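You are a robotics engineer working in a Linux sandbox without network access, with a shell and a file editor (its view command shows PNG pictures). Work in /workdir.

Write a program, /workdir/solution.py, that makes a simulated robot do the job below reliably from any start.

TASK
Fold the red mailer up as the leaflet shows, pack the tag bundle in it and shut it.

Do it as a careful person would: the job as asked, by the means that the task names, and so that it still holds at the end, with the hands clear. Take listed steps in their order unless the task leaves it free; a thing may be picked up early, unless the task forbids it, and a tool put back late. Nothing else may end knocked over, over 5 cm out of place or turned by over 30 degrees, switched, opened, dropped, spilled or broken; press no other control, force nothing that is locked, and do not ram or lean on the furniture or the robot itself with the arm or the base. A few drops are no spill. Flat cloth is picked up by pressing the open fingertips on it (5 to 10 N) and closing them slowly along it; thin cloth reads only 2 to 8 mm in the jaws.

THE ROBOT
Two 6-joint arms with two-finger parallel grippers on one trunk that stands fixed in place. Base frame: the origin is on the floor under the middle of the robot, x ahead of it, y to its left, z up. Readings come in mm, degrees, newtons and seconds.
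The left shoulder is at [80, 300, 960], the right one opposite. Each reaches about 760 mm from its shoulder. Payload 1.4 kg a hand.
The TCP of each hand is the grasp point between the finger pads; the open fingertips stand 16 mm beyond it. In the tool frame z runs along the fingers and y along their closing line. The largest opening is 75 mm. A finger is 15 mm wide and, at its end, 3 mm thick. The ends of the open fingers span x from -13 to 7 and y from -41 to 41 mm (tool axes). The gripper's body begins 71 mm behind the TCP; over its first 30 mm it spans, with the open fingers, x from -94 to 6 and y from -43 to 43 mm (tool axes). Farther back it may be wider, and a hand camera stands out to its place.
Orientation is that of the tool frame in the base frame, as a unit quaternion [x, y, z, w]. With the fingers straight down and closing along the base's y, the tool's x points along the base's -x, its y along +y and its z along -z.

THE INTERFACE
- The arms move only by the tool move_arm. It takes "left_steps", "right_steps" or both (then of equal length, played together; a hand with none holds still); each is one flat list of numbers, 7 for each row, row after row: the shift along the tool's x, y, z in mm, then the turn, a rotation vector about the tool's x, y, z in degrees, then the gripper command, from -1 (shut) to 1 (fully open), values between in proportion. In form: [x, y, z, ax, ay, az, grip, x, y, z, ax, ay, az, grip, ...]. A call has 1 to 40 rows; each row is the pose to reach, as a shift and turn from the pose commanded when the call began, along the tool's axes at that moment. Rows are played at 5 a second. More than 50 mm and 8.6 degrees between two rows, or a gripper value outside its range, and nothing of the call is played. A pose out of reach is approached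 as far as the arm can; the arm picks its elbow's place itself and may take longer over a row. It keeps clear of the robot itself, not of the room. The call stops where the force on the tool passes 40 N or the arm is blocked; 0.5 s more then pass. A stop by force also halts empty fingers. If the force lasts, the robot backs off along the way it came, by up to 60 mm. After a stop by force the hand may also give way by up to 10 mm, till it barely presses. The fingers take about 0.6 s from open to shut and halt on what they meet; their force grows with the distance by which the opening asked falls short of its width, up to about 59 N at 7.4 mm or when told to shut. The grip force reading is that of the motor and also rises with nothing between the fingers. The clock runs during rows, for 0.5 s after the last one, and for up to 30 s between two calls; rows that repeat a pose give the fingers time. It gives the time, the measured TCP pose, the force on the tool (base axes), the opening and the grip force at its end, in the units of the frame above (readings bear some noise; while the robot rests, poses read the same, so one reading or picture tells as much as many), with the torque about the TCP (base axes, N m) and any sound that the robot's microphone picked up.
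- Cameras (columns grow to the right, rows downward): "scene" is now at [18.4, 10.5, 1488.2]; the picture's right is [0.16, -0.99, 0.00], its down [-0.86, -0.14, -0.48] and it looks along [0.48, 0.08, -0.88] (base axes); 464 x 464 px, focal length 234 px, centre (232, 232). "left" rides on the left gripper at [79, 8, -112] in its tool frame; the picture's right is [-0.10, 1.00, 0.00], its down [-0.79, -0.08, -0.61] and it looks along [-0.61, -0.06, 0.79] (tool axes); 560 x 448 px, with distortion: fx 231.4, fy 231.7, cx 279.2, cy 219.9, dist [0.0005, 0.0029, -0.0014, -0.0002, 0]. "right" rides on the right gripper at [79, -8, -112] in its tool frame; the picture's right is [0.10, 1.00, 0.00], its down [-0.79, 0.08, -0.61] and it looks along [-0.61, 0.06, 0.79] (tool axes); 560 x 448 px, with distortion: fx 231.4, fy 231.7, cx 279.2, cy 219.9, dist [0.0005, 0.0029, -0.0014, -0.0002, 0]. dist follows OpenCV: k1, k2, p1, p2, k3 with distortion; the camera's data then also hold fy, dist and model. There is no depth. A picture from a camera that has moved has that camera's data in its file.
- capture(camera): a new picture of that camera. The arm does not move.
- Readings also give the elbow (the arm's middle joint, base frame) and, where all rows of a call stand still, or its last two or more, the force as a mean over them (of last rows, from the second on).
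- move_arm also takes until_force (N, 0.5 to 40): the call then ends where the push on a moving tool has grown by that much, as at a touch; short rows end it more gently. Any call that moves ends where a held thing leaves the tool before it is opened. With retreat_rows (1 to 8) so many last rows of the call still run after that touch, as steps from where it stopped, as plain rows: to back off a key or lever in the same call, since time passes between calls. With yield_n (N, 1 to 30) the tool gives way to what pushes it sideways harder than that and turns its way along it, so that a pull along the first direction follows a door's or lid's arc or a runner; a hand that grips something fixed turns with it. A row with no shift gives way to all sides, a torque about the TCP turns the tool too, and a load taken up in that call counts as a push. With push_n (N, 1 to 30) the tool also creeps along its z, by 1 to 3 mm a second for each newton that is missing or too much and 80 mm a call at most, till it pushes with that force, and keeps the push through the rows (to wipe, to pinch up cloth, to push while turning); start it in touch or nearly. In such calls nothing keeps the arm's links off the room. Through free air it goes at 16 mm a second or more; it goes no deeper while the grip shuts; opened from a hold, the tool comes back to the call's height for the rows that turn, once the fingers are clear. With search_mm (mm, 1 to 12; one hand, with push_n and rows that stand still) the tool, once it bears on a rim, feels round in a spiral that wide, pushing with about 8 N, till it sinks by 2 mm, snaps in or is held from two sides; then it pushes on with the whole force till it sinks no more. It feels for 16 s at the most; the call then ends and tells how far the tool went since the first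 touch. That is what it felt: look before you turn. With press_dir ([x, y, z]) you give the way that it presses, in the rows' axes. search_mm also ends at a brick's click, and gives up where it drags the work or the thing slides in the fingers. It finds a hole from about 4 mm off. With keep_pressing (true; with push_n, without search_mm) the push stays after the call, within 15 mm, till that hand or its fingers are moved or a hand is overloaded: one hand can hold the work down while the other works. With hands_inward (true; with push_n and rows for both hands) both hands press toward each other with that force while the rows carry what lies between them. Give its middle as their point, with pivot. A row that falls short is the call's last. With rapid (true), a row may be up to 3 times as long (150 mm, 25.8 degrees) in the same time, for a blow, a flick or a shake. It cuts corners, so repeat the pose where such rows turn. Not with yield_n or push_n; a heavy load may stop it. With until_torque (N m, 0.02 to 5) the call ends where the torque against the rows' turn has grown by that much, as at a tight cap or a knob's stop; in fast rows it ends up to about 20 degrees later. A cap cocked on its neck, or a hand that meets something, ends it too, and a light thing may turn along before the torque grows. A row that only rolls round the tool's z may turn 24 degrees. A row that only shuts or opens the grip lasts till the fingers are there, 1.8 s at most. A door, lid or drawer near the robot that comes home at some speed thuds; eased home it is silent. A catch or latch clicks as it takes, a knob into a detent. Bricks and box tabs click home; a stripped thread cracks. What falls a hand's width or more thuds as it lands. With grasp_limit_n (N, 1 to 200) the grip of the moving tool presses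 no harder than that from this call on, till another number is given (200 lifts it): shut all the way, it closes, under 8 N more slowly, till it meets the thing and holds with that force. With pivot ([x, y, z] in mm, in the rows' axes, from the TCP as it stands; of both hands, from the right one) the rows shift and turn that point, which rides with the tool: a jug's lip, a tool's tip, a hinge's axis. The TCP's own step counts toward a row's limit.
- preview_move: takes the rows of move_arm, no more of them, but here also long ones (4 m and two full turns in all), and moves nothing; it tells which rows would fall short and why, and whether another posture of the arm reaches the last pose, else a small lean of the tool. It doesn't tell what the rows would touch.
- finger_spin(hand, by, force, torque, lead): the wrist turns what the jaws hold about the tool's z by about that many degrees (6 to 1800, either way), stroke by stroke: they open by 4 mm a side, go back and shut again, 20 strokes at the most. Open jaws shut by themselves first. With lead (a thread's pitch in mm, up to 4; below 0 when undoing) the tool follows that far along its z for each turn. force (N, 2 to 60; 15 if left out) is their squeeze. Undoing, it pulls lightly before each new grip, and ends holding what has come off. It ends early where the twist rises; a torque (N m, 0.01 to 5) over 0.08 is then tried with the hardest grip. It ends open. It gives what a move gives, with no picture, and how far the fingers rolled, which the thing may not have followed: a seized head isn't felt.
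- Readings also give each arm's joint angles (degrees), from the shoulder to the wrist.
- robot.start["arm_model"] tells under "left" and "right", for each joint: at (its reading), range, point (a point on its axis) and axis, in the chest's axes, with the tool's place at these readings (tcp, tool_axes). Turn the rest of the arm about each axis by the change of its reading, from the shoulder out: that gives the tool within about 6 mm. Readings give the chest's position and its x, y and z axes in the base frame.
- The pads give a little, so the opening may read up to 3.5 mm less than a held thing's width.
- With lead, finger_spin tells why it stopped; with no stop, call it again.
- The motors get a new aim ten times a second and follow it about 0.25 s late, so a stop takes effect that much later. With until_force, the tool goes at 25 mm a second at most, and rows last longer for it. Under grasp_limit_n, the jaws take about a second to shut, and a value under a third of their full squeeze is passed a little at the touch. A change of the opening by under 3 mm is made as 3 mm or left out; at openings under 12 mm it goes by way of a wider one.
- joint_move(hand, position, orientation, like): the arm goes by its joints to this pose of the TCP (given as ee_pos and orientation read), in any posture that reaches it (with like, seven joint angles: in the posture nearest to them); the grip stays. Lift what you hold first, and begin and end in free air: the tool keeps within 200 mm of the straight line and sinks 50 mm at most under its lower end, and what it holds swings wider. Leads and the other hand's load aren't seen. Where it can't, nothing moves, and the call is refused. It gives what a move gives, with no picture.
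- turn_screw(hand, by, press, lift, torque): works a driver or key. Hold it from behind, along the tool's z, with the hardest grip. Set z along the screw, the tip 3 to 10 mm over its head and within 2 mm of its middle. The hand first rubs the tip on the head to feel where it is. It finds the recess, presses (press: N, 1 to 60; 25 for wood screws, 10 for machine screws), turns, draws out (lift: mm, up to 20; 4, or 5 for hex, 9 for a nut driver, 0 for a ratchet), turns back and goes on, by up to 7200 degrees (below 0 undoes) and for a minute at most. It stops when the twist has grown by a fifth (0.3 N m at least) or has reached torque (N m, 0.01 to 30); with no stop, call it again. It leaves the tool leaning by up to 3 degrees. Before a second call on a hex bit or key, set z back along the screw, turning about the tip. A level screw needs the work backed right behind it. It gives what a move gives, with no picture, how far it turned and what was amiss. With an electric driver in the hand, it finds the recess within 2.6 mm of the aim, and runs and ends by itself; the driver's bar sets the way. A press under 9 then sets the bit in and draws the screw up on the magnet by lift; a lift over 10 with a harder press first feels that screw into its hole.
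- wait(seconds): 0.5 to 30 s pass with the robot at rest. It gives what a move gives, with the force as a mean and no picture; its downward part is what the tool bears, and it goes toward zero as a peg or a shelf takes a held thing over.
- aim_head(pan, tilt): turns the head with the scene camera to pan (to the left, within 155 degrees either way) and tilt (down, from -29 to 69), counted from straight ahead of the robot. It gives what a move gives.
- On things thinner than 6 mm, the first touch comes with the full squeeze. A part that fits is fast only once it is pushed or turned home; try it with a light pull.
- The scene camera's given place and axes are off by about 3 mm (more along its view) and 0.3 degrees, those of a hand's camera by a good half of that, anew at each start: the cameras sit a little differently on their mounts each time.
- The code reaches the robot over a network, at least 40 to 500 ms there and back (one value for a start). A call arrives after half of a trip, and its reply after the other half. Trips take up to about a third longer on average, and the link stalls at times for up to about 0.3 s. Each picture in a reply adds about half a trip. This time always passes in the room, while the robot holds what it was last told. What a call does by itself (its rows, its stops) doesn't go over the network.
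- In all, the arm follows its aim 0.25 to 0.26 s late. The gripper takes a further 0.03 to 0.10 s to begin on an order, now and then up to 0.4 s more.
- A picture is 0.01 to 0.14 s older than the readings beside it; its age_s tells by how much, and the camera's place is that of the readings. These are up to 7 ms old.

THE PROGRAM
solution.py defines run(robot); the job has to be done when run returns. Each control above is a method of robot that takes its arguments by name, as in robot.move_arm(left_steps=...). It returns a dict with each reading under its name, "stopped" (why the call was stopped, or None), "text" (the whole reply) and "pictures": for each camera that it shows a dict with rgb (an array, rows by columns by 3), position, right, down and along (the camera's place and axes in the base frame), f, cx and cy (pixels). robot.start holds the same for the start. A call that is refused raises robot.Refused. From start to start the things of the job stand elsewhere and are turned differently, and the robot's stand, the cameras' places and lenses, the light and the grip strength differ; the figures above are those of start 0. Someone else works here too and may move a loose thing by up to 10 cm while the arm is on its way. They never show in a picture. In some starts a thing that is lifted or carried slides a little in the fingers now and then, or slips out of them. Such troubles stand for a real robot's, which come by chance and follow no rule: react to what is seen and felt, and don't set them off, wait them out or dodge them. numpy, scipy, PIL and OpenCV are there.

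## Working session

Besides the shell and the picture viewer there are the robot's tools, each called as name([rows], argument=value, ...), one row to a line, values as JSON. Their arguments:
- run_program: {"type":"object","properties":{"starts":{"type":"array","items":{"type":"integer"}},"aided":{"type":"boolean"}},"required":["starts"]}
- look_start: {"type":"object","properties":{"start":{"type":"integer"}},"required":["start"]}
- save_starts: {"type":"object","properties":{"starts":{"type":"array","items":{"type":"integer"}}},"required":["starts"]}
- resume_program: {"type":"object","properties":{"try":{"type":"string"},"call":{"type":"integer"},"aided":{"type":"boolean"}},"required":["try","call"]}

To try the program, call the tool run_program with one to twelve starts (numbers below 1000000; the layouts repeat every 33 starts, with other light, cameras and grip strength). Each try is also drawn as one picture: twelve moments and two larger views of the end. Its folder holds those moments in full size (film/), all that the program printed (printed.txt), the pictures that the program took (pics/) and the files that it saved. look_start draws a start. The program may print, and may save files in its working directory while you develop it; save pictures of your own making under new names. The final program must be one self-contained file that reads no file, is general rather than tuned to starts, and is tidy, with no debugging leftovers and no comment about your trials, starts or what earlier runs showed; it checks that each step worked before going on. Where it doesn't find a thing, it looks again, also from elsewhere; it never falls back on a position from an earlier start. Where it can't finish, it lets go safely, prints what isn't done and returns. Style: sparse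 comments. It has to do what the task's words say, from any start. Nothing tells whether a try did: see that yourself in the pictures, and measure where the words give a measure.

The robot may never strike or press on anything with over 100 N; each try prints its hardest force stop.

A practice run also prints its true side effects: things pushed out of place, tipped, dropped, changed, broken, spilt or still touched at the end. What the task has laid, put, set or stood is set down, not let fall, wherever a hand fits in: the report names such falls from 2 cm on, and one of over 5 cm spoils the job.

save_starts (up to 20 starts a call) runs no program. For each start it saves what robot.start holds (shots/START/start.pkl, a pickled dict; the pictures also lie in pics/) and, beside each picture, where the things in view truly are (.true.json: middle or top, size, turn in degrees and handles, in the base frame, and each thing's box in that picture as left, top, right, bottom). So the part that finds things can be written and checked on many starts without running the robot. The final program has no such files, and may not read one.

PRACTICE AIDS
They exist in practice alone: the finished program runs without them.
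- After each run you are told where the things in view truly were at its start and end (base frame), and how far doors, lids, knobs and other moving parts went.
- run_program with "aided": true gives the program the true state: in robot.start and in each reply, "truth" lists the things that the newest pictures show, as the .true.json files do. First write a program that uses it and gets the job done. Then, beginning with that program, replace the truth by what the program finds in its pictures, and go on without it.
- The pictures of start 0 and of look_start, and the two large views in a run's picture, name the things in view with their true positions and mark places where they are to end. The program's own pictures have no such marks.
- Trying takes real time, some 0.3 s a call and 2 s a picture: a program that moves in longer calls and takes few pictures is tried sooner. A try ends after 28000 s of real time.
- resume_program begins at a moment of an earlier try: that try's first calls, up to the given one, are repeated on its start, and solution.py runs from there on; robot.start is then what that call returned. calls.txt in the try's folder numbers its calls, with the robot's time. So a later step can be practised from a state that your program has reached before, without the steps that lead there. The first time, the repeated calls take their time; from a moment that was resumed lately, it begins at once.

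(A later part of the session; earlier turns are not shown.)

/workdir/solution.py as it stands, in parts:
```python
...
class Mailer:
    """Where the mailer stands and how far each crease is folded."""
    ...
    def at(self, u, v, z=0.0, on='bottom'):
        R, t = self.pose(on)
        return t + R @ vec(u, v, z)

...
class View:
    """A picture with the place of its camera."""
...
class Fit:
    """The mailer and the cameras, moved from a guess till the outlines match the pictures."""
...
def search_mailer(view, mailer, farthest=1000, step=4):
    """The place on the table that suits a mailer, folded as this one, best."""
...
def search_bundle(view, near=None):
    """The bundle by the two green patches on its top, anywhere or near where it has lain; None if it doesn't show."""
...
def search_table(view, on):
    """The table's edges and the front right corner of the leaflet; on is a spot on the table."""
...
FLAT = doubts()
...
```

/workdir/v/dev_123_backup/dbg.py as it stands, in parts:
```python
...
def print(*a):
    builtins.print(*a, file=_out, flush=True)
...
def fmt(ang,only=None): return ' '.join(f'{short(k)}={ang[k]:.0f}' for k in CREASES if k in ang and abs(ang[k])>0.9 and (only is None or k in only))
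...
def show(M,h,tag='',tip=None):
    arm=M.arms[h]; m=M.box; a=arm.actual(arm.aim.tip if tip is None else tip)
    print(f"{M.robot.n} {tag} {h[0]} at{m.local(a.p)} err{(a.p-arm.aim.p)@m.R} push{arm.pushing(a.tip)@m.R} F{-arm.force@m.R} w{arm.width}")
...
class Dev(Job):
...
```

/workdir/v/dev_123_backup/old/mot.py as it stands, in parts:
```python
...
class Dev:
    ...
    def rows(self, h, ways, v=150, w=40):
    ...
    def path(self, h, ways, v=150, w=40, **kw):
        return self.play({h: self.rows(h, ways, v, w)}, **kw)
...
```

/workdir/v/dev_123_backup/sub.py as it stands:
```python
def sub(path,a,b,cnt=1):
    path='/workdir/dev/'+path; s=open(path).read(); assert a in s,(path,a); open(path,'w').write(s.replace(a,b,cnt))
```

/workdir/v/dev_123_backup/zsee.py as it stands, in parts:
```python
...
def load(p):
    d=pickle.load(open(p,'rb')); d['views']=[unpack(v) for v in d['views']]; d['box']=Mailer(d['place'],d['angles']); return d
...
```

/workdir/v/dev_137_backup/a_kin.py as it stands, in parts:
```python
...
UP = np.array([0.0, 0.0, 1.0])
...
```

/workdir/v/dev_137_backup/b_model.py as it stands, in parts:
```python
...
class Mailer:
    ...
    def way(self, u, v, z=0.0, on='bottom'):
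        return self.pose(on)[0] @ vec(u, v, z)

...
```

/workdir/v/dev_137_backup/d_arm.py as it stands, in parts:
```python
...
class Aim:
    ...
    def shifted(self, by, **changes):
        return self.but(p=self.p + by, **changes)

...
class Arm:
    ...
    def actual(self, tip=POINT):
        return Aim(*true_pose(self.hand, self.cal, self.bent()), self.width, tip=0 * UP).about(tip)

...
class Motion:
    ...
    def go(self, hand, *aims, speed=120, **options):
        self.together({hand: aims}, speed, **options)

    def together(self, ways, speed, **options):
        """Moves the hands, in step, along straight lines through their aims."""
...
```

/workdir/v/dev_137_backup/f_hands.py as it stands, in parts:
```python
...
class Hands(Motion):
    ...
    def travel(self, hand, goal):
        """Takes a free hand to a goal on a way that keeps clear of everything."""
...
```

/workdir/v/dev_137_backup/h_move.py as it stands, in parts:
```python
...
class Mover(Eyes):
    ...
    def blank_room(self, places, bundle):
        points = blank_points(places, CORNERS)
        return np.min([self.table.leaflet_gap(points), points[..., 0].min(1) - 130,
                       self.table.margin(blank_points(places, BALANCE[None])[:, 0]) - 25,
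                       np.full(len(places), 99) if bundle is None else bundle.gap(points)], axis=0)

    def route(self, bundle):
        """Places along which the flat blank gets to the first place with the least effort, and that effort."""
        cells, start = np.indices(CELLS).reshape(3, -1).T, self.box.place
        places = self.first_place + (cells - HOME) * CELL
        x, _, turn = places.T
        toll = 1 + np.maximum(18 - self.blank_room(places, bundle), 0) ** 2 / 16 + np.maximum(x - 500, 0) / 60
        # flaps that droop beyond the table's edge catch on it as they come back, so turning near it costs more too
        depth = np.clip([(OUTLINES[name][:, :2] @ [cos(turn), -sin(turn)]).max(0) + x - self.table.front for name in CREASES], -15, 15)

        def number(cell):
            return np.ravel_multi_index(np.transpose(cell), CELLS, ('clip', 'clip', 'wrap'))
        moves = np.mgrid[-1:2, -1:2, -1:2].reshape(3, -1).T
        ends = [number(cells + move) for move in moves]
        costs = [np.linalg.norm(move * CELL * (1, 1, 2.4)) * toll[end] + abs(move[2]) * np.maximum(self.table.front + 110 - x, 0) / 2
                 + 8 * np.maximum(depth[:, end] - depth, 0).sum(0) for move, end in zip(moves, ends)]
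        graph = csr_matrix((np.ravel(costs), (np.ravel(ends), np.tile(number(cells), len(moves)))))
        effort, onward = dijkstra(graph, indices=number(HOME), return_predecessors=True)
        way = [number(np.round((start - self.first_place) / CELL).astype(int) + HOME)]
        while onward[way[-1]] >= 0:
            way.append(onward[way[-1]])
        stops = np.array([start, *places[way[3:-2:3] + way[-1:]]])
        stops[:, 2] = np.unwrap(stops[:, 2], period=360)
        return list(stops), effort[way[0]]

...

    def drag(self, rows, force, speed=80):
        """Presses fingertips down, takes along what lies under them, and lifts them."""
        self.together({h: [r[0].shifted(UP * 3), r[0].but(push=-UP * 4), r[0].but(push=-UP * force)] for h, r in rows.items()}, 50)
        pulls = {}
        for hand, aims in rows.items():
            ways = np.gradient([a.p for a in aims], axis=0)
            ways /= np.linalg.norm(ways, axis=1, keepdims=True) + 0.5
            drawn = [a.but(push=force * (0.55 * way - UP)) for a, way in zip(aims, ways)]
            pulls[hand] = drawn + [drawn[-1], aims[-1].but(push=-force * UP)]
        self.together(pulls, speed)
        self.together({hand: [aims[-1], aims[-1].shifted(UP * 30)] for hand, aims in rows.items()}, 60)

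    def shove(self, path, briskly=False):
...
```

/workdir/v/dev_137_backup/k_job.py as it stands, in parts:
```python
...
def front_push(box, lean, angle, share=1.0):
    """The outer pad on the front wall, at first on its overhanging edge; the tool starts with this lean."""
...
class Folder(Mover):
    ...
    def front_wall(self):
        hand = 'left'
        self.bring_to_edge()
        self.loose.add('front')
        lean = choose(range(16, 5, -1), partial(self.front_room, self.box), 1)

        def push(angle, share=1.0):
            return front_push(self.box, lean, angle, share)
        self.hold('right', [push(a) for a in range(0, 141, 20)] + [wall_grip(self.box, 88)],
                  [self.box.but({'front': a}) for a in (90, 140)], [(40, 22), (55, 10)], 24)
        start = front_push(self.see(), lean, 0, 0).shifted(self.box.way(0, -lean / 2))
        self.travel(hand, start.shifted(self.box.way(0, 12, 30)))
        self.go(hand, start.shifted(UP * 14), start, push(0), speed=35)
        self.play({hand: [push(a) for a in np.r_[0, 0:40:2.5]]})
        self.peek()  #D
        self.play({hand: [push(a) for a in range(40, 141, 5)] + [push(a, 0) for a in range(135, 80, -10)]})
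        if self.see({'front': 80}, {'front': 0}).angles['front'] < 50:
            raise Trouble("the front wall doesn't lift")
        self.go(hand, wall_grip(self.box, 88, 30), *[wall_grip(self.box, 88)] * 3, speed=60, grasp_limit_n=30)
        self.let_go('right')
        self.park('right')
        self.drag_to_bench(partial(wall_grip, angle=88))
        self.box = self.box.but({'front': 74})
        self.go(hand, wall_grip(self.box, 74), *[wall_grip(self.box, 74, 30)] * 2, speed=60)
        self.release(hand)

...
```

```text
truly, parts that move: red mailer tuck flap turns from 90 (shut) to 0 (open) degrees: -0 at the start, -0 to 129.1 on the way, 88.2 at the end; red mailer right lid wing turns from 90 (shut) to 0 (open) degrees: 0 at the start, -0.1 to 170.5 on the way, 89.6 at the end; red mailer lid turns from 90 (shut) to 0 (open) degrees: -0 at the start, -44.5 to 91.3 on the way, 91.3 at the end; red mailer right back ear turns from 90 (shut) to 0 (open) degrees: 0 at the start, -3.6 to 93 on the way, 90.4 at the end; red mailer back wall turns from 90 (shut) to 0 (open) degrees: -0 at the start, -0 to 140 on the way, 91.4 at the end; red mailer left lid wing turns from 90 (shut) to 0 (open) degrees: 0 at the start, 0 to 155.7 on the way, 90.2 at the end; red mailer left back ear turns from 90 (shut) to 0 (open) degrees: 0 at the start, -3.6 to 91.5 on the way, 89.4 at the end; red mailer right outer wall turns from 90 (shut) to 0 (open) degrees: -0 at the start, -3.7 to 90.6 on the way, 89.4 at the end
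Trouble: the arm stopped: stopped in row 6 (left hand): the force on the tool passed its limit at 40 N (the readings are from after the stop); the commanded pose is now the measured one
The mailer is packed and shut.

start 2801: the program did not end by itself; ended at 43 s after 20 calls; force stops 0; side effects: none; picture: runs/137_start2801/film.png
truly, at the start (base frame, mm): red mailer middle [463.0, 235.0, 741.0], turned 177.0 degrees; tag bundle middle [509.0, -85.0, 751.0], turned 156.0 degrees; red mailer inside top [462.0, 231.0, 742.0], turned 177.0 degrees; red mailer right front ear middle [368.0, 308.0, 741.0], turned to -0.0 degrees (shut 90.0, open 0.0); red mailer right inner wall middle [307.0, 243.0, 741.0], turned to 0.0 degrees (shut 90.0, open 0.0); red mailer right wall top middle [332.0, 242.0, 741.0], turned to -0.0 degrees (shut 90.0, open 0.0); red mailer right outer wall middle [358.0, 241.0, 741.0], turned to -0.0 degrees (shut 90.0, open 0.0); red mailer right back ear middle [361.0, 173.0, 741.0], turned to 0.0 degrees (shut 90.0, open 0.0); red mailer front wall middle [466.0, 304.0, 741.0], turned to 0.0 degrees (shut 90.0, open 0.0); red mailer back wall middle [459.0, 166.0, 741.0], turned to -0.0 degrees (shut 90.0, open 0.0); red mailer right lid wing middle [366.0, 101.0, 741.0], turned to 0.0 degrees (shut 90.0, open 0.0); red mailer left front ear middle [564.0, 298.0, 741.0], turned to -0.0 degrees (shut 90.0, open 0.0); red mailer lid middle [456.0, 98.0, 741.0], turned to -0.0 degrees (shut 90.0, open 0.0); red mailer left outer wall middle [567.0, 230.0, 741.0], turned to -0.0 degrees (shut 90.0, open 0.0); red mailer left back ear middle [557.0, 163.0, 741.0], turned to 0.0 degrees (shut 90.0, open 0.0);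 red mailer left wall top middle [593.0, 229.0, 741.0], turned to -0.0 degrees (shut 90.0, open 0.0)
truly, at the end (base frame, mm): red mailer middle [463.0, 235.0, 741.0], turned 177.0 degrees; tag bundle middle [509.0, -85.0, 751.0], turned 156.0 degrees; red mailer inside top [462.0, 231.0, 742.0], turned 177.0 degrees; red mailer right front ear middle [368.0, 308.0, 741.0], turned to -0.0 degrees (shut 90.0, open 0.0); red mailer right inner wall middle [307.0, 243.0, 741.0], turned to 0.0 degrees (shut 90.0, open 0.0); red mailer right wall top middle [332.0, 242.0, 741.0], turned to -0.0 degrees (shut 90.0, open 0.0); red mailer right outer wall middle [358.0, 241.0, 741.0], turned to -0.0 degrees (shut 90.0, open 0.0); red mailer front wall middle [466.0, 304.0, 741.0], turned to 0.0 degrees (shut 90.0, open 0.0); red mailer right back ear middle [361.0, 173.0, 741.0], turned to 0.0 degrees (shut 90.0, open 0.0); red mailer left front ear middle [564.0, 298.0, 741.0], turned to -0.0 degrees (shut 90.0, open 0.0)
truly, parts that move: red mailer right front ear turns from 90 (shut) to 0 (open) degrees: -0 at the start, -0 to -0 on the way, -0 at the end; red mailer right inner wall turns from 90 (shut) to 0 (open) degrees: 0 at the start, 0 to 0 on the way, 0 at the end; red mailer right wall top turns from 90 (shut) to 0 (open) degrees: -0 at the start, -0 to -0 on the way, -0 at the end; red mailer right outer wall turns from 90 (shut) to 0 (open) degrees: -0 at the start, -0 to -0 on the way, -0 at the end; red mailer right back ear turns from 90 (shut) to 0 (open) degrees: 0 at the start, 0 to 0 on the way, 0 at the end; red mailer front wall turns from 90 (shut) to 0 (open) degrees: 0 at the start, 0 to 0 on the way, 0 at the end; red mailer back wall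 turns from 90 (shut) to 0 (open) degrees: -0 at the start, -0 to -0 on the way, -0 at the end; red mailer right lid wing turns from 90 (shut) to 0 (open) degrees: 0 at the start, 0 to 0 on the way, 0 at the end
```

```bash
cd /workdir && cp v/final_123.py solution.py; for s in 2710 2801; do ls runs/137_start$s; cat runs/137_start$s/printed.txt | tail -20; cat runs/137_start$s/calls.txt | cut -c1-150; done; diff v/final_123.py v/final_137.py; free -m; dmesg 2>/dev/null | tail -5
```

```text
calls.txt
film
film.png
pics
printed.txt
solution.py
1 3.1 s move_arm
2 4.5 s aim_head
3 4.7 s capture
4 6.2 s capture
5 12.2 s move_arm
6 12.5 s capture
7 15.7 s move_arm
8 16.0 s capture
9 23.6 s move_arm
10 23.9 s capture
11 27.6 s move_arm
12 33.8 s move_arm
13 34.0 s capture
14 40.7 s move_arm
15 41.0 s capture
16 43.2 s move_arm
17 43.5 s capture
18 48.0 s move_arm
19 48.3 s capture
20 49.5 s capture
calls.txt
film
film.png
pics
printed.txt
solution.py
1 2.1 s move_arm
2 3.4 s aim_head
3 3.4 s capture
4 4.5 s capture
5 9.8 s move_arm
6 9.8 s capture
7 12.1 s move_arm
8 12.1 s capture
9 18.7 s move_arm
10 18.8 s capture
11 21.9 s move_arm
12 28.0 s move_arm
13 28.1 s capture
14 30.4 s move_arm
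15 30.4 s capture
16 37.5 s move_arm
17 37.5 s capture
18 41.5 s move_arm
19 41.5 s capture
20 42.5 s capture
949c949
<     def confirm(self):
---
>     def confirm(self, *guesses):
951c951
<         if apart(self.see(), planned) > 14:
---
>         if apart(self.see(*guesses), planned) > 14:
952a953
>         return self.box
1073a1075
> SIDE_SPOTS = [vec(u, v, CARD) for v in (0, 28) for u in (-104, 104, -155, 155)]
1161,1163c1163,1167
<         """Fingertips of both hands on the flat blank along a path of its places, or None."""
<         checked = [Mailer(path[i]) for i in np.linspace(0, len(path) - 1, 5).astype(int)]
<         things = None if self.bundle is None else self.bundle.points()
---
>         """Fingertips of both hands on flat panels of the blank along a path of its places, or None."""
>         checked = [self.box.at_place(path[i]) for i in np.linspace(0, len(path) - 1, 5).astype(int)]
>         things, flat, raised = None if self.bundle is None else self.bundle.points(), SPOTS, self.box.angles['back'] > 20
>         if raised:
>             things, flat = np.vstack([things, *map(raised_points, checked[::2])]), SIDE_SPOTS
1165c1169
<         for spots in ((a, b) for a in SPOTS for b in SPOTS if np.linalg.norm(a - b) > 145):
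---
>         for spots in ((a, b) for a in flat for b in flat if np.linalg.norm(a - b) > 145):
1174a1179,1180
>             if raised:
>                 aims.append([aim.but(push=8 * unit(way)) for aim, way in zip(aims[-1], points[-1] - points[0] + UP / 100)])
1194a1201,1219
>     def shove(self, path, briskly=False):
>         """Moves the blank along as much of a path as the hands can in one go; whether it has caught on something."""
>         blank = self.box
>         plans = (self.shove_plan(path[:count]) for count in dict.fromkeys(min(n, len(path)) for n in (16, 12, 9, 6, 3)))
>         rows = next(filter(None, plans), None)
>         if rows is None:
>             path = places_between(blank.place, blank.place + np.clip(path[-1] - blank.place, (-45, -90, 0), (45, 90, 0)))
>             rows = self.pull_plan(path)
>         for hand in HANDS:
>             if hand not in rows or self.room(OTHER[hand], [rows.get(OTHER[hand], rows[hand])[0]], alone=False) < 10:
>                 self.park(hand)
>         for hand, aims in rows.items():
>             self.travel(hand, aims[0].shifted(UP * 30))
>         if apart(self.see(), blank) > 8:
>             return briskly
>         self.drag({hand: aims[:-1:3] + aims[-1:] if briskly else aims for hand, aims in rows.items()}, 14, 240 if briskly else 80)
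>         self.box = planned = blank.at_place(path[max(map(len, rows.values())) - 1])
>         return apart(self.see(place=(15, 15, 12)), planned) > 0.6 * apart(blank, planned) > 25
> 
1199,1200c1224
<             blank = self.box
<             miss = self.first_place - blank.place
---
>             miss = self.first_place - self.box.place
1204,1219c1228,1229
<             past = end - stops[-1]
<             path = places_between(*stops, end + np.clip(past / 2, (-4, -4, -8), (4, 4, 8)))
<             plans = (self.shove_plan(path[:count]) for count in dict.fromkeys(min(n, len(path)) for n in (16, 12, 9, 6, 3)))
<             rows = next(filter(None, plans), None)
<             if rows is None:
<                 path = places_between(blank.place, blank.place + np.clip(miss, (-45, -90, 0), (45, 90, 0)))
<                 rows = self.pull_plan(path)
<             for hand in HANDS:
<                 if hand not in rows or self.room(OTHER[hand], [rows.get(OTHER[hand], rows[hand])[0]], alone=False) < 10:
<                     self.park(hand)
<             for hand, aims in rows.items():
<                 self.travel(hand, aims[0].shifted(UP * 30))
<             if apart(self.see(), blank) < 8:
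<                 self.drag({hand: aims[:-1:3] + aims[-1:] if caught else aims for hand, aims in rows.items()}, 14, 240 if caught else 80)
<                 self.box = planned = blank.at_place(path[max(map(len, rows.values())) - 1])
<                 caught = apart(self.see(place=(15, 15, 12)), planned) > 0.6 * apart(blank, planned) > 25
---
>             past = np.clip((end - stops[-1]) / 2, (-4, -4, -8), (4, 4, 8))
>             caught = self.shove(places_between(*stops, end + past), caught)
1423,1424c1433,1435
<         depth = np.interp(angle, (30, 70), (lean - 2, 8))
<         p, push = box.at(-42, -WALL - 45.5 * cos(angle), 0.8 + 45.5 * sin(angle)) + R[:, 2] * depth, box.way(0, 4)
---
>         depth = np.interp(angle, (30, 70), (min(1.3 * lean + 1, 14), 8))
>         p = box.at(-42, -WALL - 45.5 * cos(angle), 0.8 + 45.5 * sin(angle)) + R[:, 2] * depth
>         push = box.way(0, np.interp(angle, (25, 50), (max(9 - lean / 2, 4), 4)))
1618c1629
<         goal = choose((self.edge_place + (x, 0, 0) for x in range(14)), lambda place: self.front_room(Mailer(place), 8), 2, -np.inf)
---
>         goal = self.overhang_place()
1642a1654,1669
>     def overhang_place(self):
>         return choose((self.edge_place + (x, 0, 0) for x in range(14)), lambda place: self.front_room(Mailer(place), 8), 2, -np.inf)
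> 
>     def bring_to_edge(self):
>         """Shoves the blank, if need be, to where a finger gets below the edge of its front wall."""
>         lag = 0
>         for _ in range(8):
>             self.park()
>             overhang = self.table.front - self.box.at(-42, -RIM)[0]
>             if 4 < overhang < 35 and abs(wrap(self.box.place[2] + 85)) < 18 and self.front_room(self.box, 6) > 0:
>                 return
>             path = way_to(self.box.place, self.overhang_place() + (lag, 0, 0))
>             self.shove(path)
>             lag = np.clip(path[-1][0] - self.box.place[0], -8, 8)
>         raise Trouble("the front wall doesn't stick out over the table's edge")
> 
1645,1649c1672
<         overhang = self.table.front - self.box.at(-42, -RIM)[0]
<         if not 4 < overhang < 35 or abs(wrap(self.box.place[2] + 85)) > 18 or self.front_room(self.box, 6) < 0:
<             self.take_lid()
<             self.drag_by_lid()
<             self.see()
---
>         self.bring_to_edge()
1833c1856
<                 if self.see({}, side_angles(s, 88, 55, 85), side_angles(s, 60, 50, 60)).angles['outer', s] < 84 or tab:
---
>                 if self.confirm({}, side_angles(s, 88, 55, 85), side_angles(s, 60, 50, 60)).angles['outer', s] < 84 or tab:
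2032c2055
<         """Each step's name and action, what the creases may look like after it, and whether it is done."""
---
>         """Each step's name and action, what the creases may look like if it breaks off, and whether it is done."""
2034a2058,2060
> 
>         def states(names, *options):
>             return [dict(zip(names, angles)) for angles in options]
2036,2037c2062,2063
<         yield 'back wall', self.back_wall, [{'back': a, 'lid': b} for a, b in ((70, -10), (25, 25), (0, 0))], folded('back', least=55)
<         yield 'front wall', self.front_wall, [{'front': a} for a in (72, 35, 0)], folded('front', least=55)
---
>         yield 'back wall', self.back_wall, states(('back', 'lid'), (), (70, -10), (25, 25), (0, 0)), folded('back', least=55)
>         yield 'front wall', self.front_wall, states(('front',), (), (72,), (35,), (0,)), folded('front', least=55)
2040c2066
<             yield f'{WORKER[s]} ears', partial(self.ears, s), [dict(zip(ears, x)) for x in ((88, 88), (88, 0), (0, 0))], folded(*ears)
---
>             yield f'{WORKER[s]} ears', partial(self.ears, s), states(ears, (), (88, 88), (88, 0), (0, 0)), folded(*ears)
2042c2068
<             outcomes = [side_angles(s, *x) for x in ((90, 90, 90), (45, 50, 50), (0, 17, 3))]
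---
>             outcomes = states([*side_angles(s, 0, 0, 0), *WALLS], (48, 50, 40, 68, 65), (0, 17, 3, 66, 64), (0, 0, 0, 55, 50))
2046,2047c2072,2073
<             yield f'{WORKER[s]} wing', partial(self.wing, s), [{('wing', s): a} for a in (62, 0)], partial(self.settled, ('wing', s))
<         yield 'shutting the lid', self.lid, [{'lid': a, 'tuck': b} for a, b in ((91, 88), (50, 55), (-8, 50))], partial(self.settled, 'lid')
---
>             yield f'{WORKER[s]} wing', partial(self.wing, s), states([('wing', s)], (), (62,), (0,)), partial(self.settled, ('wing', s))
>         yield 'shutting the lid', self.lid, states(('lid', 'tuck'), (), (91, 88), (50, 55), (-8, 50)), partial(self.settled, 'lid')
2060c2086
<                         self.see({}, *outcomes)
---
>                         self.see(*({name: outcome[name] for name in self.loose & set(outcome)} for outcome in outcomes))
               total        used        free      shared  buff/cache   available
Mem:            3984         363        3504          13         346        3621
Swap:              0           0           0
```

```bash
cd /workdir && cat dev/g_eyes.py; cat dev/probe.py
```

```text
# ---------------------------------------------------------------- looking

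HEAD_AIMS = (10, 60), (-15, 55), (30, 50)
FLAT = doubts()


def camera_pose(hand, cal, mount):
    q, offset, axes = mount
    p, R = true_pose(hand, cal, q)
    return p + R @ (offset + cal[11:14]), R @ spin(cal[14:17]) @ axes


def apart(a, b):
    """How far a thing has moved between two places, its turn counted too."""
    return np.linalg.norm(a.place[:2] - b.place[:2]) + 1.5 * abs(wrap(a.place[2] - b.place[2]))


class Eyes(Hands):
    def __init__(self, robot):
        super().__init__(robot)
        self.scene_error = np.zeros(6)
        self.loose = set()  # the creases that may have moved
        self.sights = []  # for each place of the flat blank: that place and the cameras' poses as it showed them

    def look(self, camera):
        reply = self.robot.capture(camera=camera)
        self.heard += reply['text']
        view = View(reply['pictures'][camera])
        view.camera = camera
        if camera in HANDS:
            arm = self.arms[camera]
            p, R = fk(camera, arm.q)[:2]
            view.mount = arm.bent(), R.T @ (view.position - p), R.T @ view.axes
            view.position, view.axes = camera_pose(camera, arm.cal, view.mount)
            view.doubt = np.multiply(view.doubt, 1 + np.linalg.norm(arm.aim.push) / 3)
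        else:
            view.mount = view.position, view.axes
            view = view.nudged(self.scene_error)
        for hand, arm in self.arms.items():
            links, own = arm_pieces(hand, arm.q, arm.actual())
            # the last piece of a hand is the bracket that its own camera looks out of
            view.hidden |= cv2.dilate(view.paint(own[:-1] if hand == camera else links + own), np.ones((5, 5), np.uint8))
        return view

    def see(self, *guesses, place=(8, 8, 5)):
        """Looks where the mailer stands and how it is folded, starting from each guess at its creases."""
        views = [self.look(camera) for camera in ('scene', *HANDS) if camera == 'scene' or not self.parked(camera)]
        doubt = doubts(place, self.loose)
        fit = max((Fit(views, self.box.but(guess), doubt) for guess in guesses or [{}]), key=Fit.merit)
        if fit.share < 0.55:
            found = search_mailer(views[0], fit.mailer, self.table.leaflet[0])
            fit = max([fit] + [Fit(views, self.box.but(guess).at_place(found.place), doubt) for guess in guesses or [{}]], key=Fit.merit)
        self.saw(views, guesses, doubt, fit)  #D
        if fit.share < 0.3 or fit.matched < 25:
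            raise Trouble("the mailer doesn't show as expected")
        self.box = fit.guess.but({name: fit.mailer.angles[name] for name in self.loose}).at_place(fit.mailer.place)
        self.override()  #D
        return self.box

    def confirm(self, *guesses):
        planned = self.box
        if apart(self.see(*guesses), planned) > 14:
            raise Trouble('the mailer has been moved')
        return self.box

    def find_bundle(self):
        """Finds the bundle from the head, turning it and clearing the view where need be."""
        for attempt in range(3):
            bundle = search_bundle(self.look('scene'))
            if bundle is None and attempt:
                bundle = self.scan_for_bundle()
            if bundle is not None:
                self.bundle = bundle
                return bundle
            self.park('right', *['left'] * attempt)
        raise Trouble("the tag bundle doesn't show")

    def scan_for_bundle(self):
        for y in (-150, -50, -250):
            try:
                self.travel('right', Aim((380, y, TABLE + 200), frame(pointing(10, 25), (1, 0, 0)) @ spin([0, 0, 180]), OPEN))
            except Trouble:
                continue
            bundle = search_bundle(self.look('right'))
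            if bundle is not None:
                return bundle

    def survey(self):
        """Finds the flat blank, the table and the bundle."""
        self.play({hand: self.swing(hand, arm.aim_at(PARK, SHUT)) for hand, arm in self.arms.items()})
        for pan, tilt in HEAD_AIMS:
            self.take(self.robot.aim_head(pan=pan, tilt=tilt), {})
            view = self.look('scene')
            fit = Fit([view], search_mailer(view, Mailer((450, 100, 0))), FLAT)
            if fit.share > 0.6 and fit.matched > 100:
                return self.take_stock(view, fit.mailer)
        raise Trouble("the mailer doesn't show")

    def take_stock(self, view, blank):
        self.box, self.bundle = Mailer(blank.place), search_bundle(view)
        if self.bundle is not None:
            view.hidden |= cv2.dilate(view.paint([self.bundle.points()]), np.ones((5, 5), np.uint8))
        self.table = search_table(view, blank.at(0, 45))
        self.stocked(view)  #D

    def viewpoints(self, hand, count, seen):
        """Poses, as unlike each other as can be, from which a hand's camera has the blank in view."""
        arm, things, options = self.arms[hand], self.things(), []
        toward = unit((shoulder(hand) - self.box.origin) * (1, 1, 0))
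        out = np.degrees(np.arctan2(-toward[1], -toward[0]))
        far = np.linalg.norm((shoulder(hand) - self.box.origin)[:2])
        target = self.box.at(0, 30) + toward * np.clip(far - 520, 0, 160)
        for tilt, azimuth in [(5, 0)] + [(tilt, azimuth) for tilt in (25, 45) for azimuth in (0, -45, 45, -90, 90)]:
            for roll in range(-100, 101, 25):
                R = frame(pointing(out + azimuth, tilt), -pointing(out, 90)) @ spin([0, 0, roll])
                gaze = R @ unit((-0.4, 0, 0.9))
                aim = Aim(target + gaze * min(190 / gaze[2], -190) - R @ vec(79, 0, -128), R)
                aim = aim.shifted(UP * max(TABLE + 65 - aim.p[2], 0))
                q, margin = arm.joints(aim)
                if margin > 10 and gaze[2] < -0.6 and self.room(hand, [aim], card=things, floor=20) > 10 and self.gaps[4:].min() > 25:
                    options.append((q, aim))
        picked = []
        while len(picked) < min(count, len(options)):
            known = seen + [q for q, _ in picked] or [vec(0, 45, 100, 30, 90, 100)]
            picked.append(max(options, key=lambda o: min(np.linalg.norm((o[0] - q) * (2, 1, 1, 1, 1, 0.6)) for q in known)))
        return [aim for _, aim in sorted(picked, key=lambda o: o[0][5])]

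    def sight(self, view):
        """The camera's pose as the flat blank shows it, with the weight of that, or None."""
        view.doubt = 25, 5
        fit = Fit([view], self.box, FLAT / 1000, (40, 40, 30, 24, 16, 16, 10, 6, 4, 3, 2))
        self.sighted(view, fit)  #D
        if fit.share > 0.7 and fit.matched > 60:
            spread = fit.spread[-7:-1, -7:-1] + np.diag(np.repeat((0.4, 0.08), 3) ** 2)
            return view.camera, view.mount, fit.views[0].position, fit.views[0].axes, np.linalg.inv(np.linalg.cholesky(spread))

    def calibrate(self, count):
        """Learns the errors of both arms and all cameras from views of the flat blank."""
        for _ in range(3):
            self.park()
            blank = self.see()
            earlier, sights = copy.copy(self.sights), []
            self.sights.append((blank, sights))
            for hand in HANDS:
                seen = [s[1][0] for _, group in earlier for s in group if s[0] == hand]
                for aim in self.viewpoints(hand, count, seen):
                    self.travel(hand, aim)
                    sights += filter(None, [self.sight(self.look(hand))])
                self.park(hand)
            view = self.look('scene')
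            if apart(Fit([view], blank, FLAT).mailer, blank) < 2.5:
                sights += filter(None, [self.sight(view)])
                return self.adjust()
            self.sights = earlier
        raise Trouble("the mailer doesn't lie still")

    def adjust(self):
        size = len(CAL_MEAN)

        def parts(x):
            return dict(zip(HANDS, (x[:size], x[size:2 * size]))), x[2 * size:2 * size + 6], x[2 * size + 6:].reshape(-1, 3)

        def misfit(x):
            cal, scene, shifts = parts(x)
            rows = [(cal[hand] - CAL_MEAN) / CAL_SD for hand in HANDS] + [scene / np.repeat((3, 0.35), 3)]
            for (blank, sights), shift in zip(self.sights, shifts):
                turn = spin([0, 0, shift[2]])
                for camera, mount, position, axes, weight in sights:
                    if camera in HANDS:
                        p, R = camera_pose(camera, cal[camera], mount)
                    else:
                        p, R = mount[0] + scene[:3], spin(scene[3:]) @ mount[1]
                    p, R = blank.origin + turn.T @ (p - blank.origin - vec(*shift[:2], 0)), turn.T @ R
                    rows.append(weight @ np.r_[p - position, rotvec(R @ axes.T)])
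            return np.concatenate(rows)
        first = np.r_[self.arms['left'].cal, self.arms['right'].cal, self.scene_error, np.zeros(3 * len(self.sights))]
        solved = least_squares(misfit, first, loss='soft_l1', f_scale=3, max_nfev=30)
        self.adjusted(solved)  #D
        cal, self.scene_error, shifts = parts(solved.x)
        for hand, arm in self.arms.items():
            arm.cal = cal[hand]
            arm.aim = arm.aim_at(arm.sent, arm.aim.width)
        self.take_stock(self.look('scene'), Mailer(self.box.place + shifts[-1]))
def run(robot):
    print(robot.start['text'][:1200] if 'text' in robot.start else list(robot.start))
    for cam in ('scene', 'left', 'right'):
        r = robot.capture(camera=cam)
        print(cam, [(t['name'][11:], t.get('now', (t.get('centre'), t.get('yaw'), t.get('tilt')))) for t in r.get('truth', [])])
```

```bash
cd /workdir && python3 - <<'E'
import sys; sys.path.insert(0,'/workdir/dev')
from sub import sub
sub('h_move.py', "        toll = 1 + np.maximum(18 - self.blank_room(places, bundle), 0) ** 2 / 16 + np.maximum(x - 500, 0) / 60\n",
"        room = np.concatenate([self.blank_room(part, bundle) for part in np.array_split(places, 64)])\n        toll = 1 + np.maximum(18 - room, 0) ** 2 / 16 + np.maximum(x - 500, 0) / 60\n")
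E
./mk.sh dev/x1.py; cp solution.py v/dev_x1.py; cp v/final_123.py solution.py; cat dev/x1.py; cat >> dev/zmem.py <<'E'
import json
from PIL import Image
st=pickle.load(open(sorted(__import__('glob').glob('/workdir/shots/*/start.pkl'))[0],'rb'))
v=View(st['pictures']['scene']); v.camera='scene'
m=lib.search_mailer(v,Mailer((450,100,0))); builtins.print('search',rss())
f=Fit([v],m,FLAT); builtins.print('fit',rss())
b=lib.search_bundle(v); builtins.print('bundle',rss())
t=lib.search_table(v,m.at(0,45)); builtins.print('table',rss())
E
python3 dev/zmem.py; for s in 2730 2743 2763 2792; do echo $s; grep -n -i "stop\|joint_move" runs/137_start$s/calls.txt | head -5; done
```

```text
USE_TRUTH=False; ONCE=False; PEEK=False
start 99
survey 101
route 159 0.543428897857666 (190, 3)
search 159
fit 159
bundle 159
table 174
2730
150:150 297.1 s joint_move
152:152 300.5 s joint_move
2743
249:249 410.2 s joint_move
276:276 463.0 s joint_move
278:278 466.5 s joint_move
2763
50:50 112.3 s joint_move
52:52 115.7 s joint_move
2792
50:50 108.4 s joint_move
52:52 111.7 s joint_move
```

```bash
cd /workdir && sed -n 140,156p runs/137_start2730/calls.txt | tr '\n' ';'; echo; sed -n 40,54p runs/137_start2763/calls.txt | tr '\n' ';'; echo; sed -n 40,54p runs/137_start2792/calls.txt | tr '\n' ';'; echo;  sed -n 240,282p runs/137_start2743/calls.txt | tr '\n' ';'; echo; ls runs/137_start2730/pics | grep png | sed -n 75,100p | tr '\n' ' '; echo; ls runs/137_start2763/pics | grep png | sed -n 20,40p | tr '\n' ' '; echo;  ls runs/137_start2792/pics | grep png | sed -n 20,40p | tr '\n' ' '; ls runs/137_start2792/film
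```

```text
140 279.5 s capture;141 284.2 s move_arm;142 284.4 s capture;143 284.9 s capture;144 286.5 s move_arm;145 288.9 s move_arm;146 289.2 s capture;147 289.6 s capture;148 294.1 s move_arm;149 296.1 s move_arm;150 297.1 s joint_move;151 299.5 s move_arm;152 300.5 s joint_move;153 302.9 s move_arm;154 307.1 s move_arm;155 311.1 s move_arm;156 311.4 s capture;
40 99.7 s capture;41 100.2 s capture;42 100.6 s capture;43 103.1 s move_arm;44 104.5 s move_arm;45 104.8 s capture;46 105.3 s capture;47 105.8 s capture;48 108.7 s move_arm;49 111.2 s move_arm;50 112.3 s joint_move;51 114.7 s move_arm;52 115.7 s joint_move;53 118.3 s move_arm;54 120.8 s move_arm;
40 97.5 s capture;41 97.9 s capture;42 98.3 s capture;43 100.6 s move_arm;44 101.8 s move_arm;45 102.1 s capture;46 102.5 s capture;47 102.8 s capture;48 105.7 s move_arm;49 107.5 s move_arm;50 108.4 s joint_move;51 110.8 s move_arm;52 111.7 s joint_move;53 114.1 s move_arm;54 117.6 s move_arm;
240 395.1 s capture;241 395.5 s capture;242 397.1 s move_arm;243 399.5 s move_arm;244 399.9 s capture;245 400.3 s capture;246 404.8 s move_arm;247 406.4 s move_arm;248 409.2 s move_arm;249 410.2 s joint_move;250 412.6 s move_arm;251 416.9 s move_arm;252 420.9 s move_arm;253 421.2 s capture;254 424.5 s move_arm;255 429.0 s move_arm;256 429.3 s capture;257 429.8 s capture;258 430.2 s capture;259 432.5 s move_arm;260 435.0 s move_arm;261 436.6 s move_arm;262 436.8 s capture;263 437.3 s capture;264 437.8 s capture;265 440.8 s move_arm;266 445.3 s move_arm;267 449.8 s move_arm;268 450.1 s capture;269 450.5 s capture;270 452.1 s move_arm;271 454.6 s move_arm;272 455.0 s capture;273 455.4 s capture;274 459.9 s move_arm;275 462.0 s move_arm;276 463.0 s joint_move;277 465.4 s move_arm;278 466.5 s joint_move;279 468.9 s move_arm;280 473.4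 s move_arm;281 477.4 s move_arm;282 477.7 s capture;
181_right.png 184_scene.png 185_right.png 191_scene.png 192_left.png 193_right.png 202_scene.png 204_scene.png 205_right.png 208_scene.png 209_right.png 214_scene.png 215_left.png 216_right.png 221_scene.png 222_left.png 223_right.png 227_scene.png 229_scene.png 230_left.png 233_scene.png 234_left.png 239_scene.png 240_left.png 241_right.png 246_scene.png 
050_scene.png 051_left.png 052_right.png 055_scene.png 056_left.png 057_right.png 071_scene.png 072_scene.png 074_left.png 077_left.png 079_left.png 083_right.png 086_right.png 088_right.png 091_scene.png 092_scene.png 096_scene.png 097_left.png 098_right.png 103_scene.png 104_left.png 
051_scene.png 052_left.png 053_right.png 056_scene.png 057_left.png 058_right.png 072_scene.png 073_scene.png 075_left.png 078_left.png 080_left.png 084_right.png 087_right.png 089_right.png 092_scene.png 093_scene.png 097_scene.png 098_left.png 099_right.png 104_scene.png 105_left.png 00_0s.png
01_125s.png
02_313s.png
03_422s.png
04_530s.png
05_566s.png
06_670s.png
07_738s.png
08_802s.png
09_823s.png
10_887s.png
11_903s.png
```

```bash
cd /workdir && python3 - <<'E'
import sys; sys.path.insert(0,'/workdir/dev')
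from sub import sub
sub('h_move.py', """        pulls = {}
        for hand, aims in rows.items():
            ways""", """        pulls, rows = {}, {hand: self.as_felt(hand, aims) for hand, aims in rows.items()}
        for hand, aims in rows.items():
            ways""")
sub('h_move.py', """    def drag(self, rows, force, speed=80):""", """    def as_felt(self, hand, aims):
        \"\"\"Aims on a surface, at the height at which the fingertip has met it.\"\"\"
        rise = self.arms[hand].actual(aims[0].tip).p[2] - aims[0].p[2]
        show(self, hand, '    felt')  #D
        return [aim.shifted(UP * np.clip(rise, -3, 8)) for aim in aims]

    def drag(self, rows, force, speed=80):""")
sub('h_move.py', """        self.together(pulls, speed)
""", """        self.together(pulls, speed)
        for hand in rows: show(self, hand, '    pulled')  #D
""")
sub('k_job.py', """        self.travel(hand, start.shifted(self.box.way(0, 12, 30)))
        self.go(hand, start.shifted(UP * 14), start, push(0), speed=35)
""", """        # a more upright hand has the room to come down farther from the edge
        beside = front_push(self.box, lean - 4, 0, 0).shifted(self.box.way(0, -lean / 2 - 4))
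        self.travel(hand, beside.shifted(self.box.way(0, 12, 30)))
        self.go(hand, beside.shifted(UP * 14), beside, speed=35); self.peek()  #D
        self.go(hand, start, speed=35); self.peek()  #D
        self.go(hand, push(0), speed=35); self.peek()  #D
""")
E
cat > dev/x10.py <<'E'
USE_TRUTH=False; ONCE=False; PEEK=False; STOP=7
def peek(self,*a):
    if self.step==2:
        self.robot.capture(camera='scene'); self.robot.capture(camera='left'); show(self,'left','   peek'); print('       ',self.robot.place,fmt(self.robot.seen,self.loose))
Dev.peek=peek
E
./mk.sh dev/x10.py; grep -n "show" dev/dry.py | head
```

```text
(no output)
```

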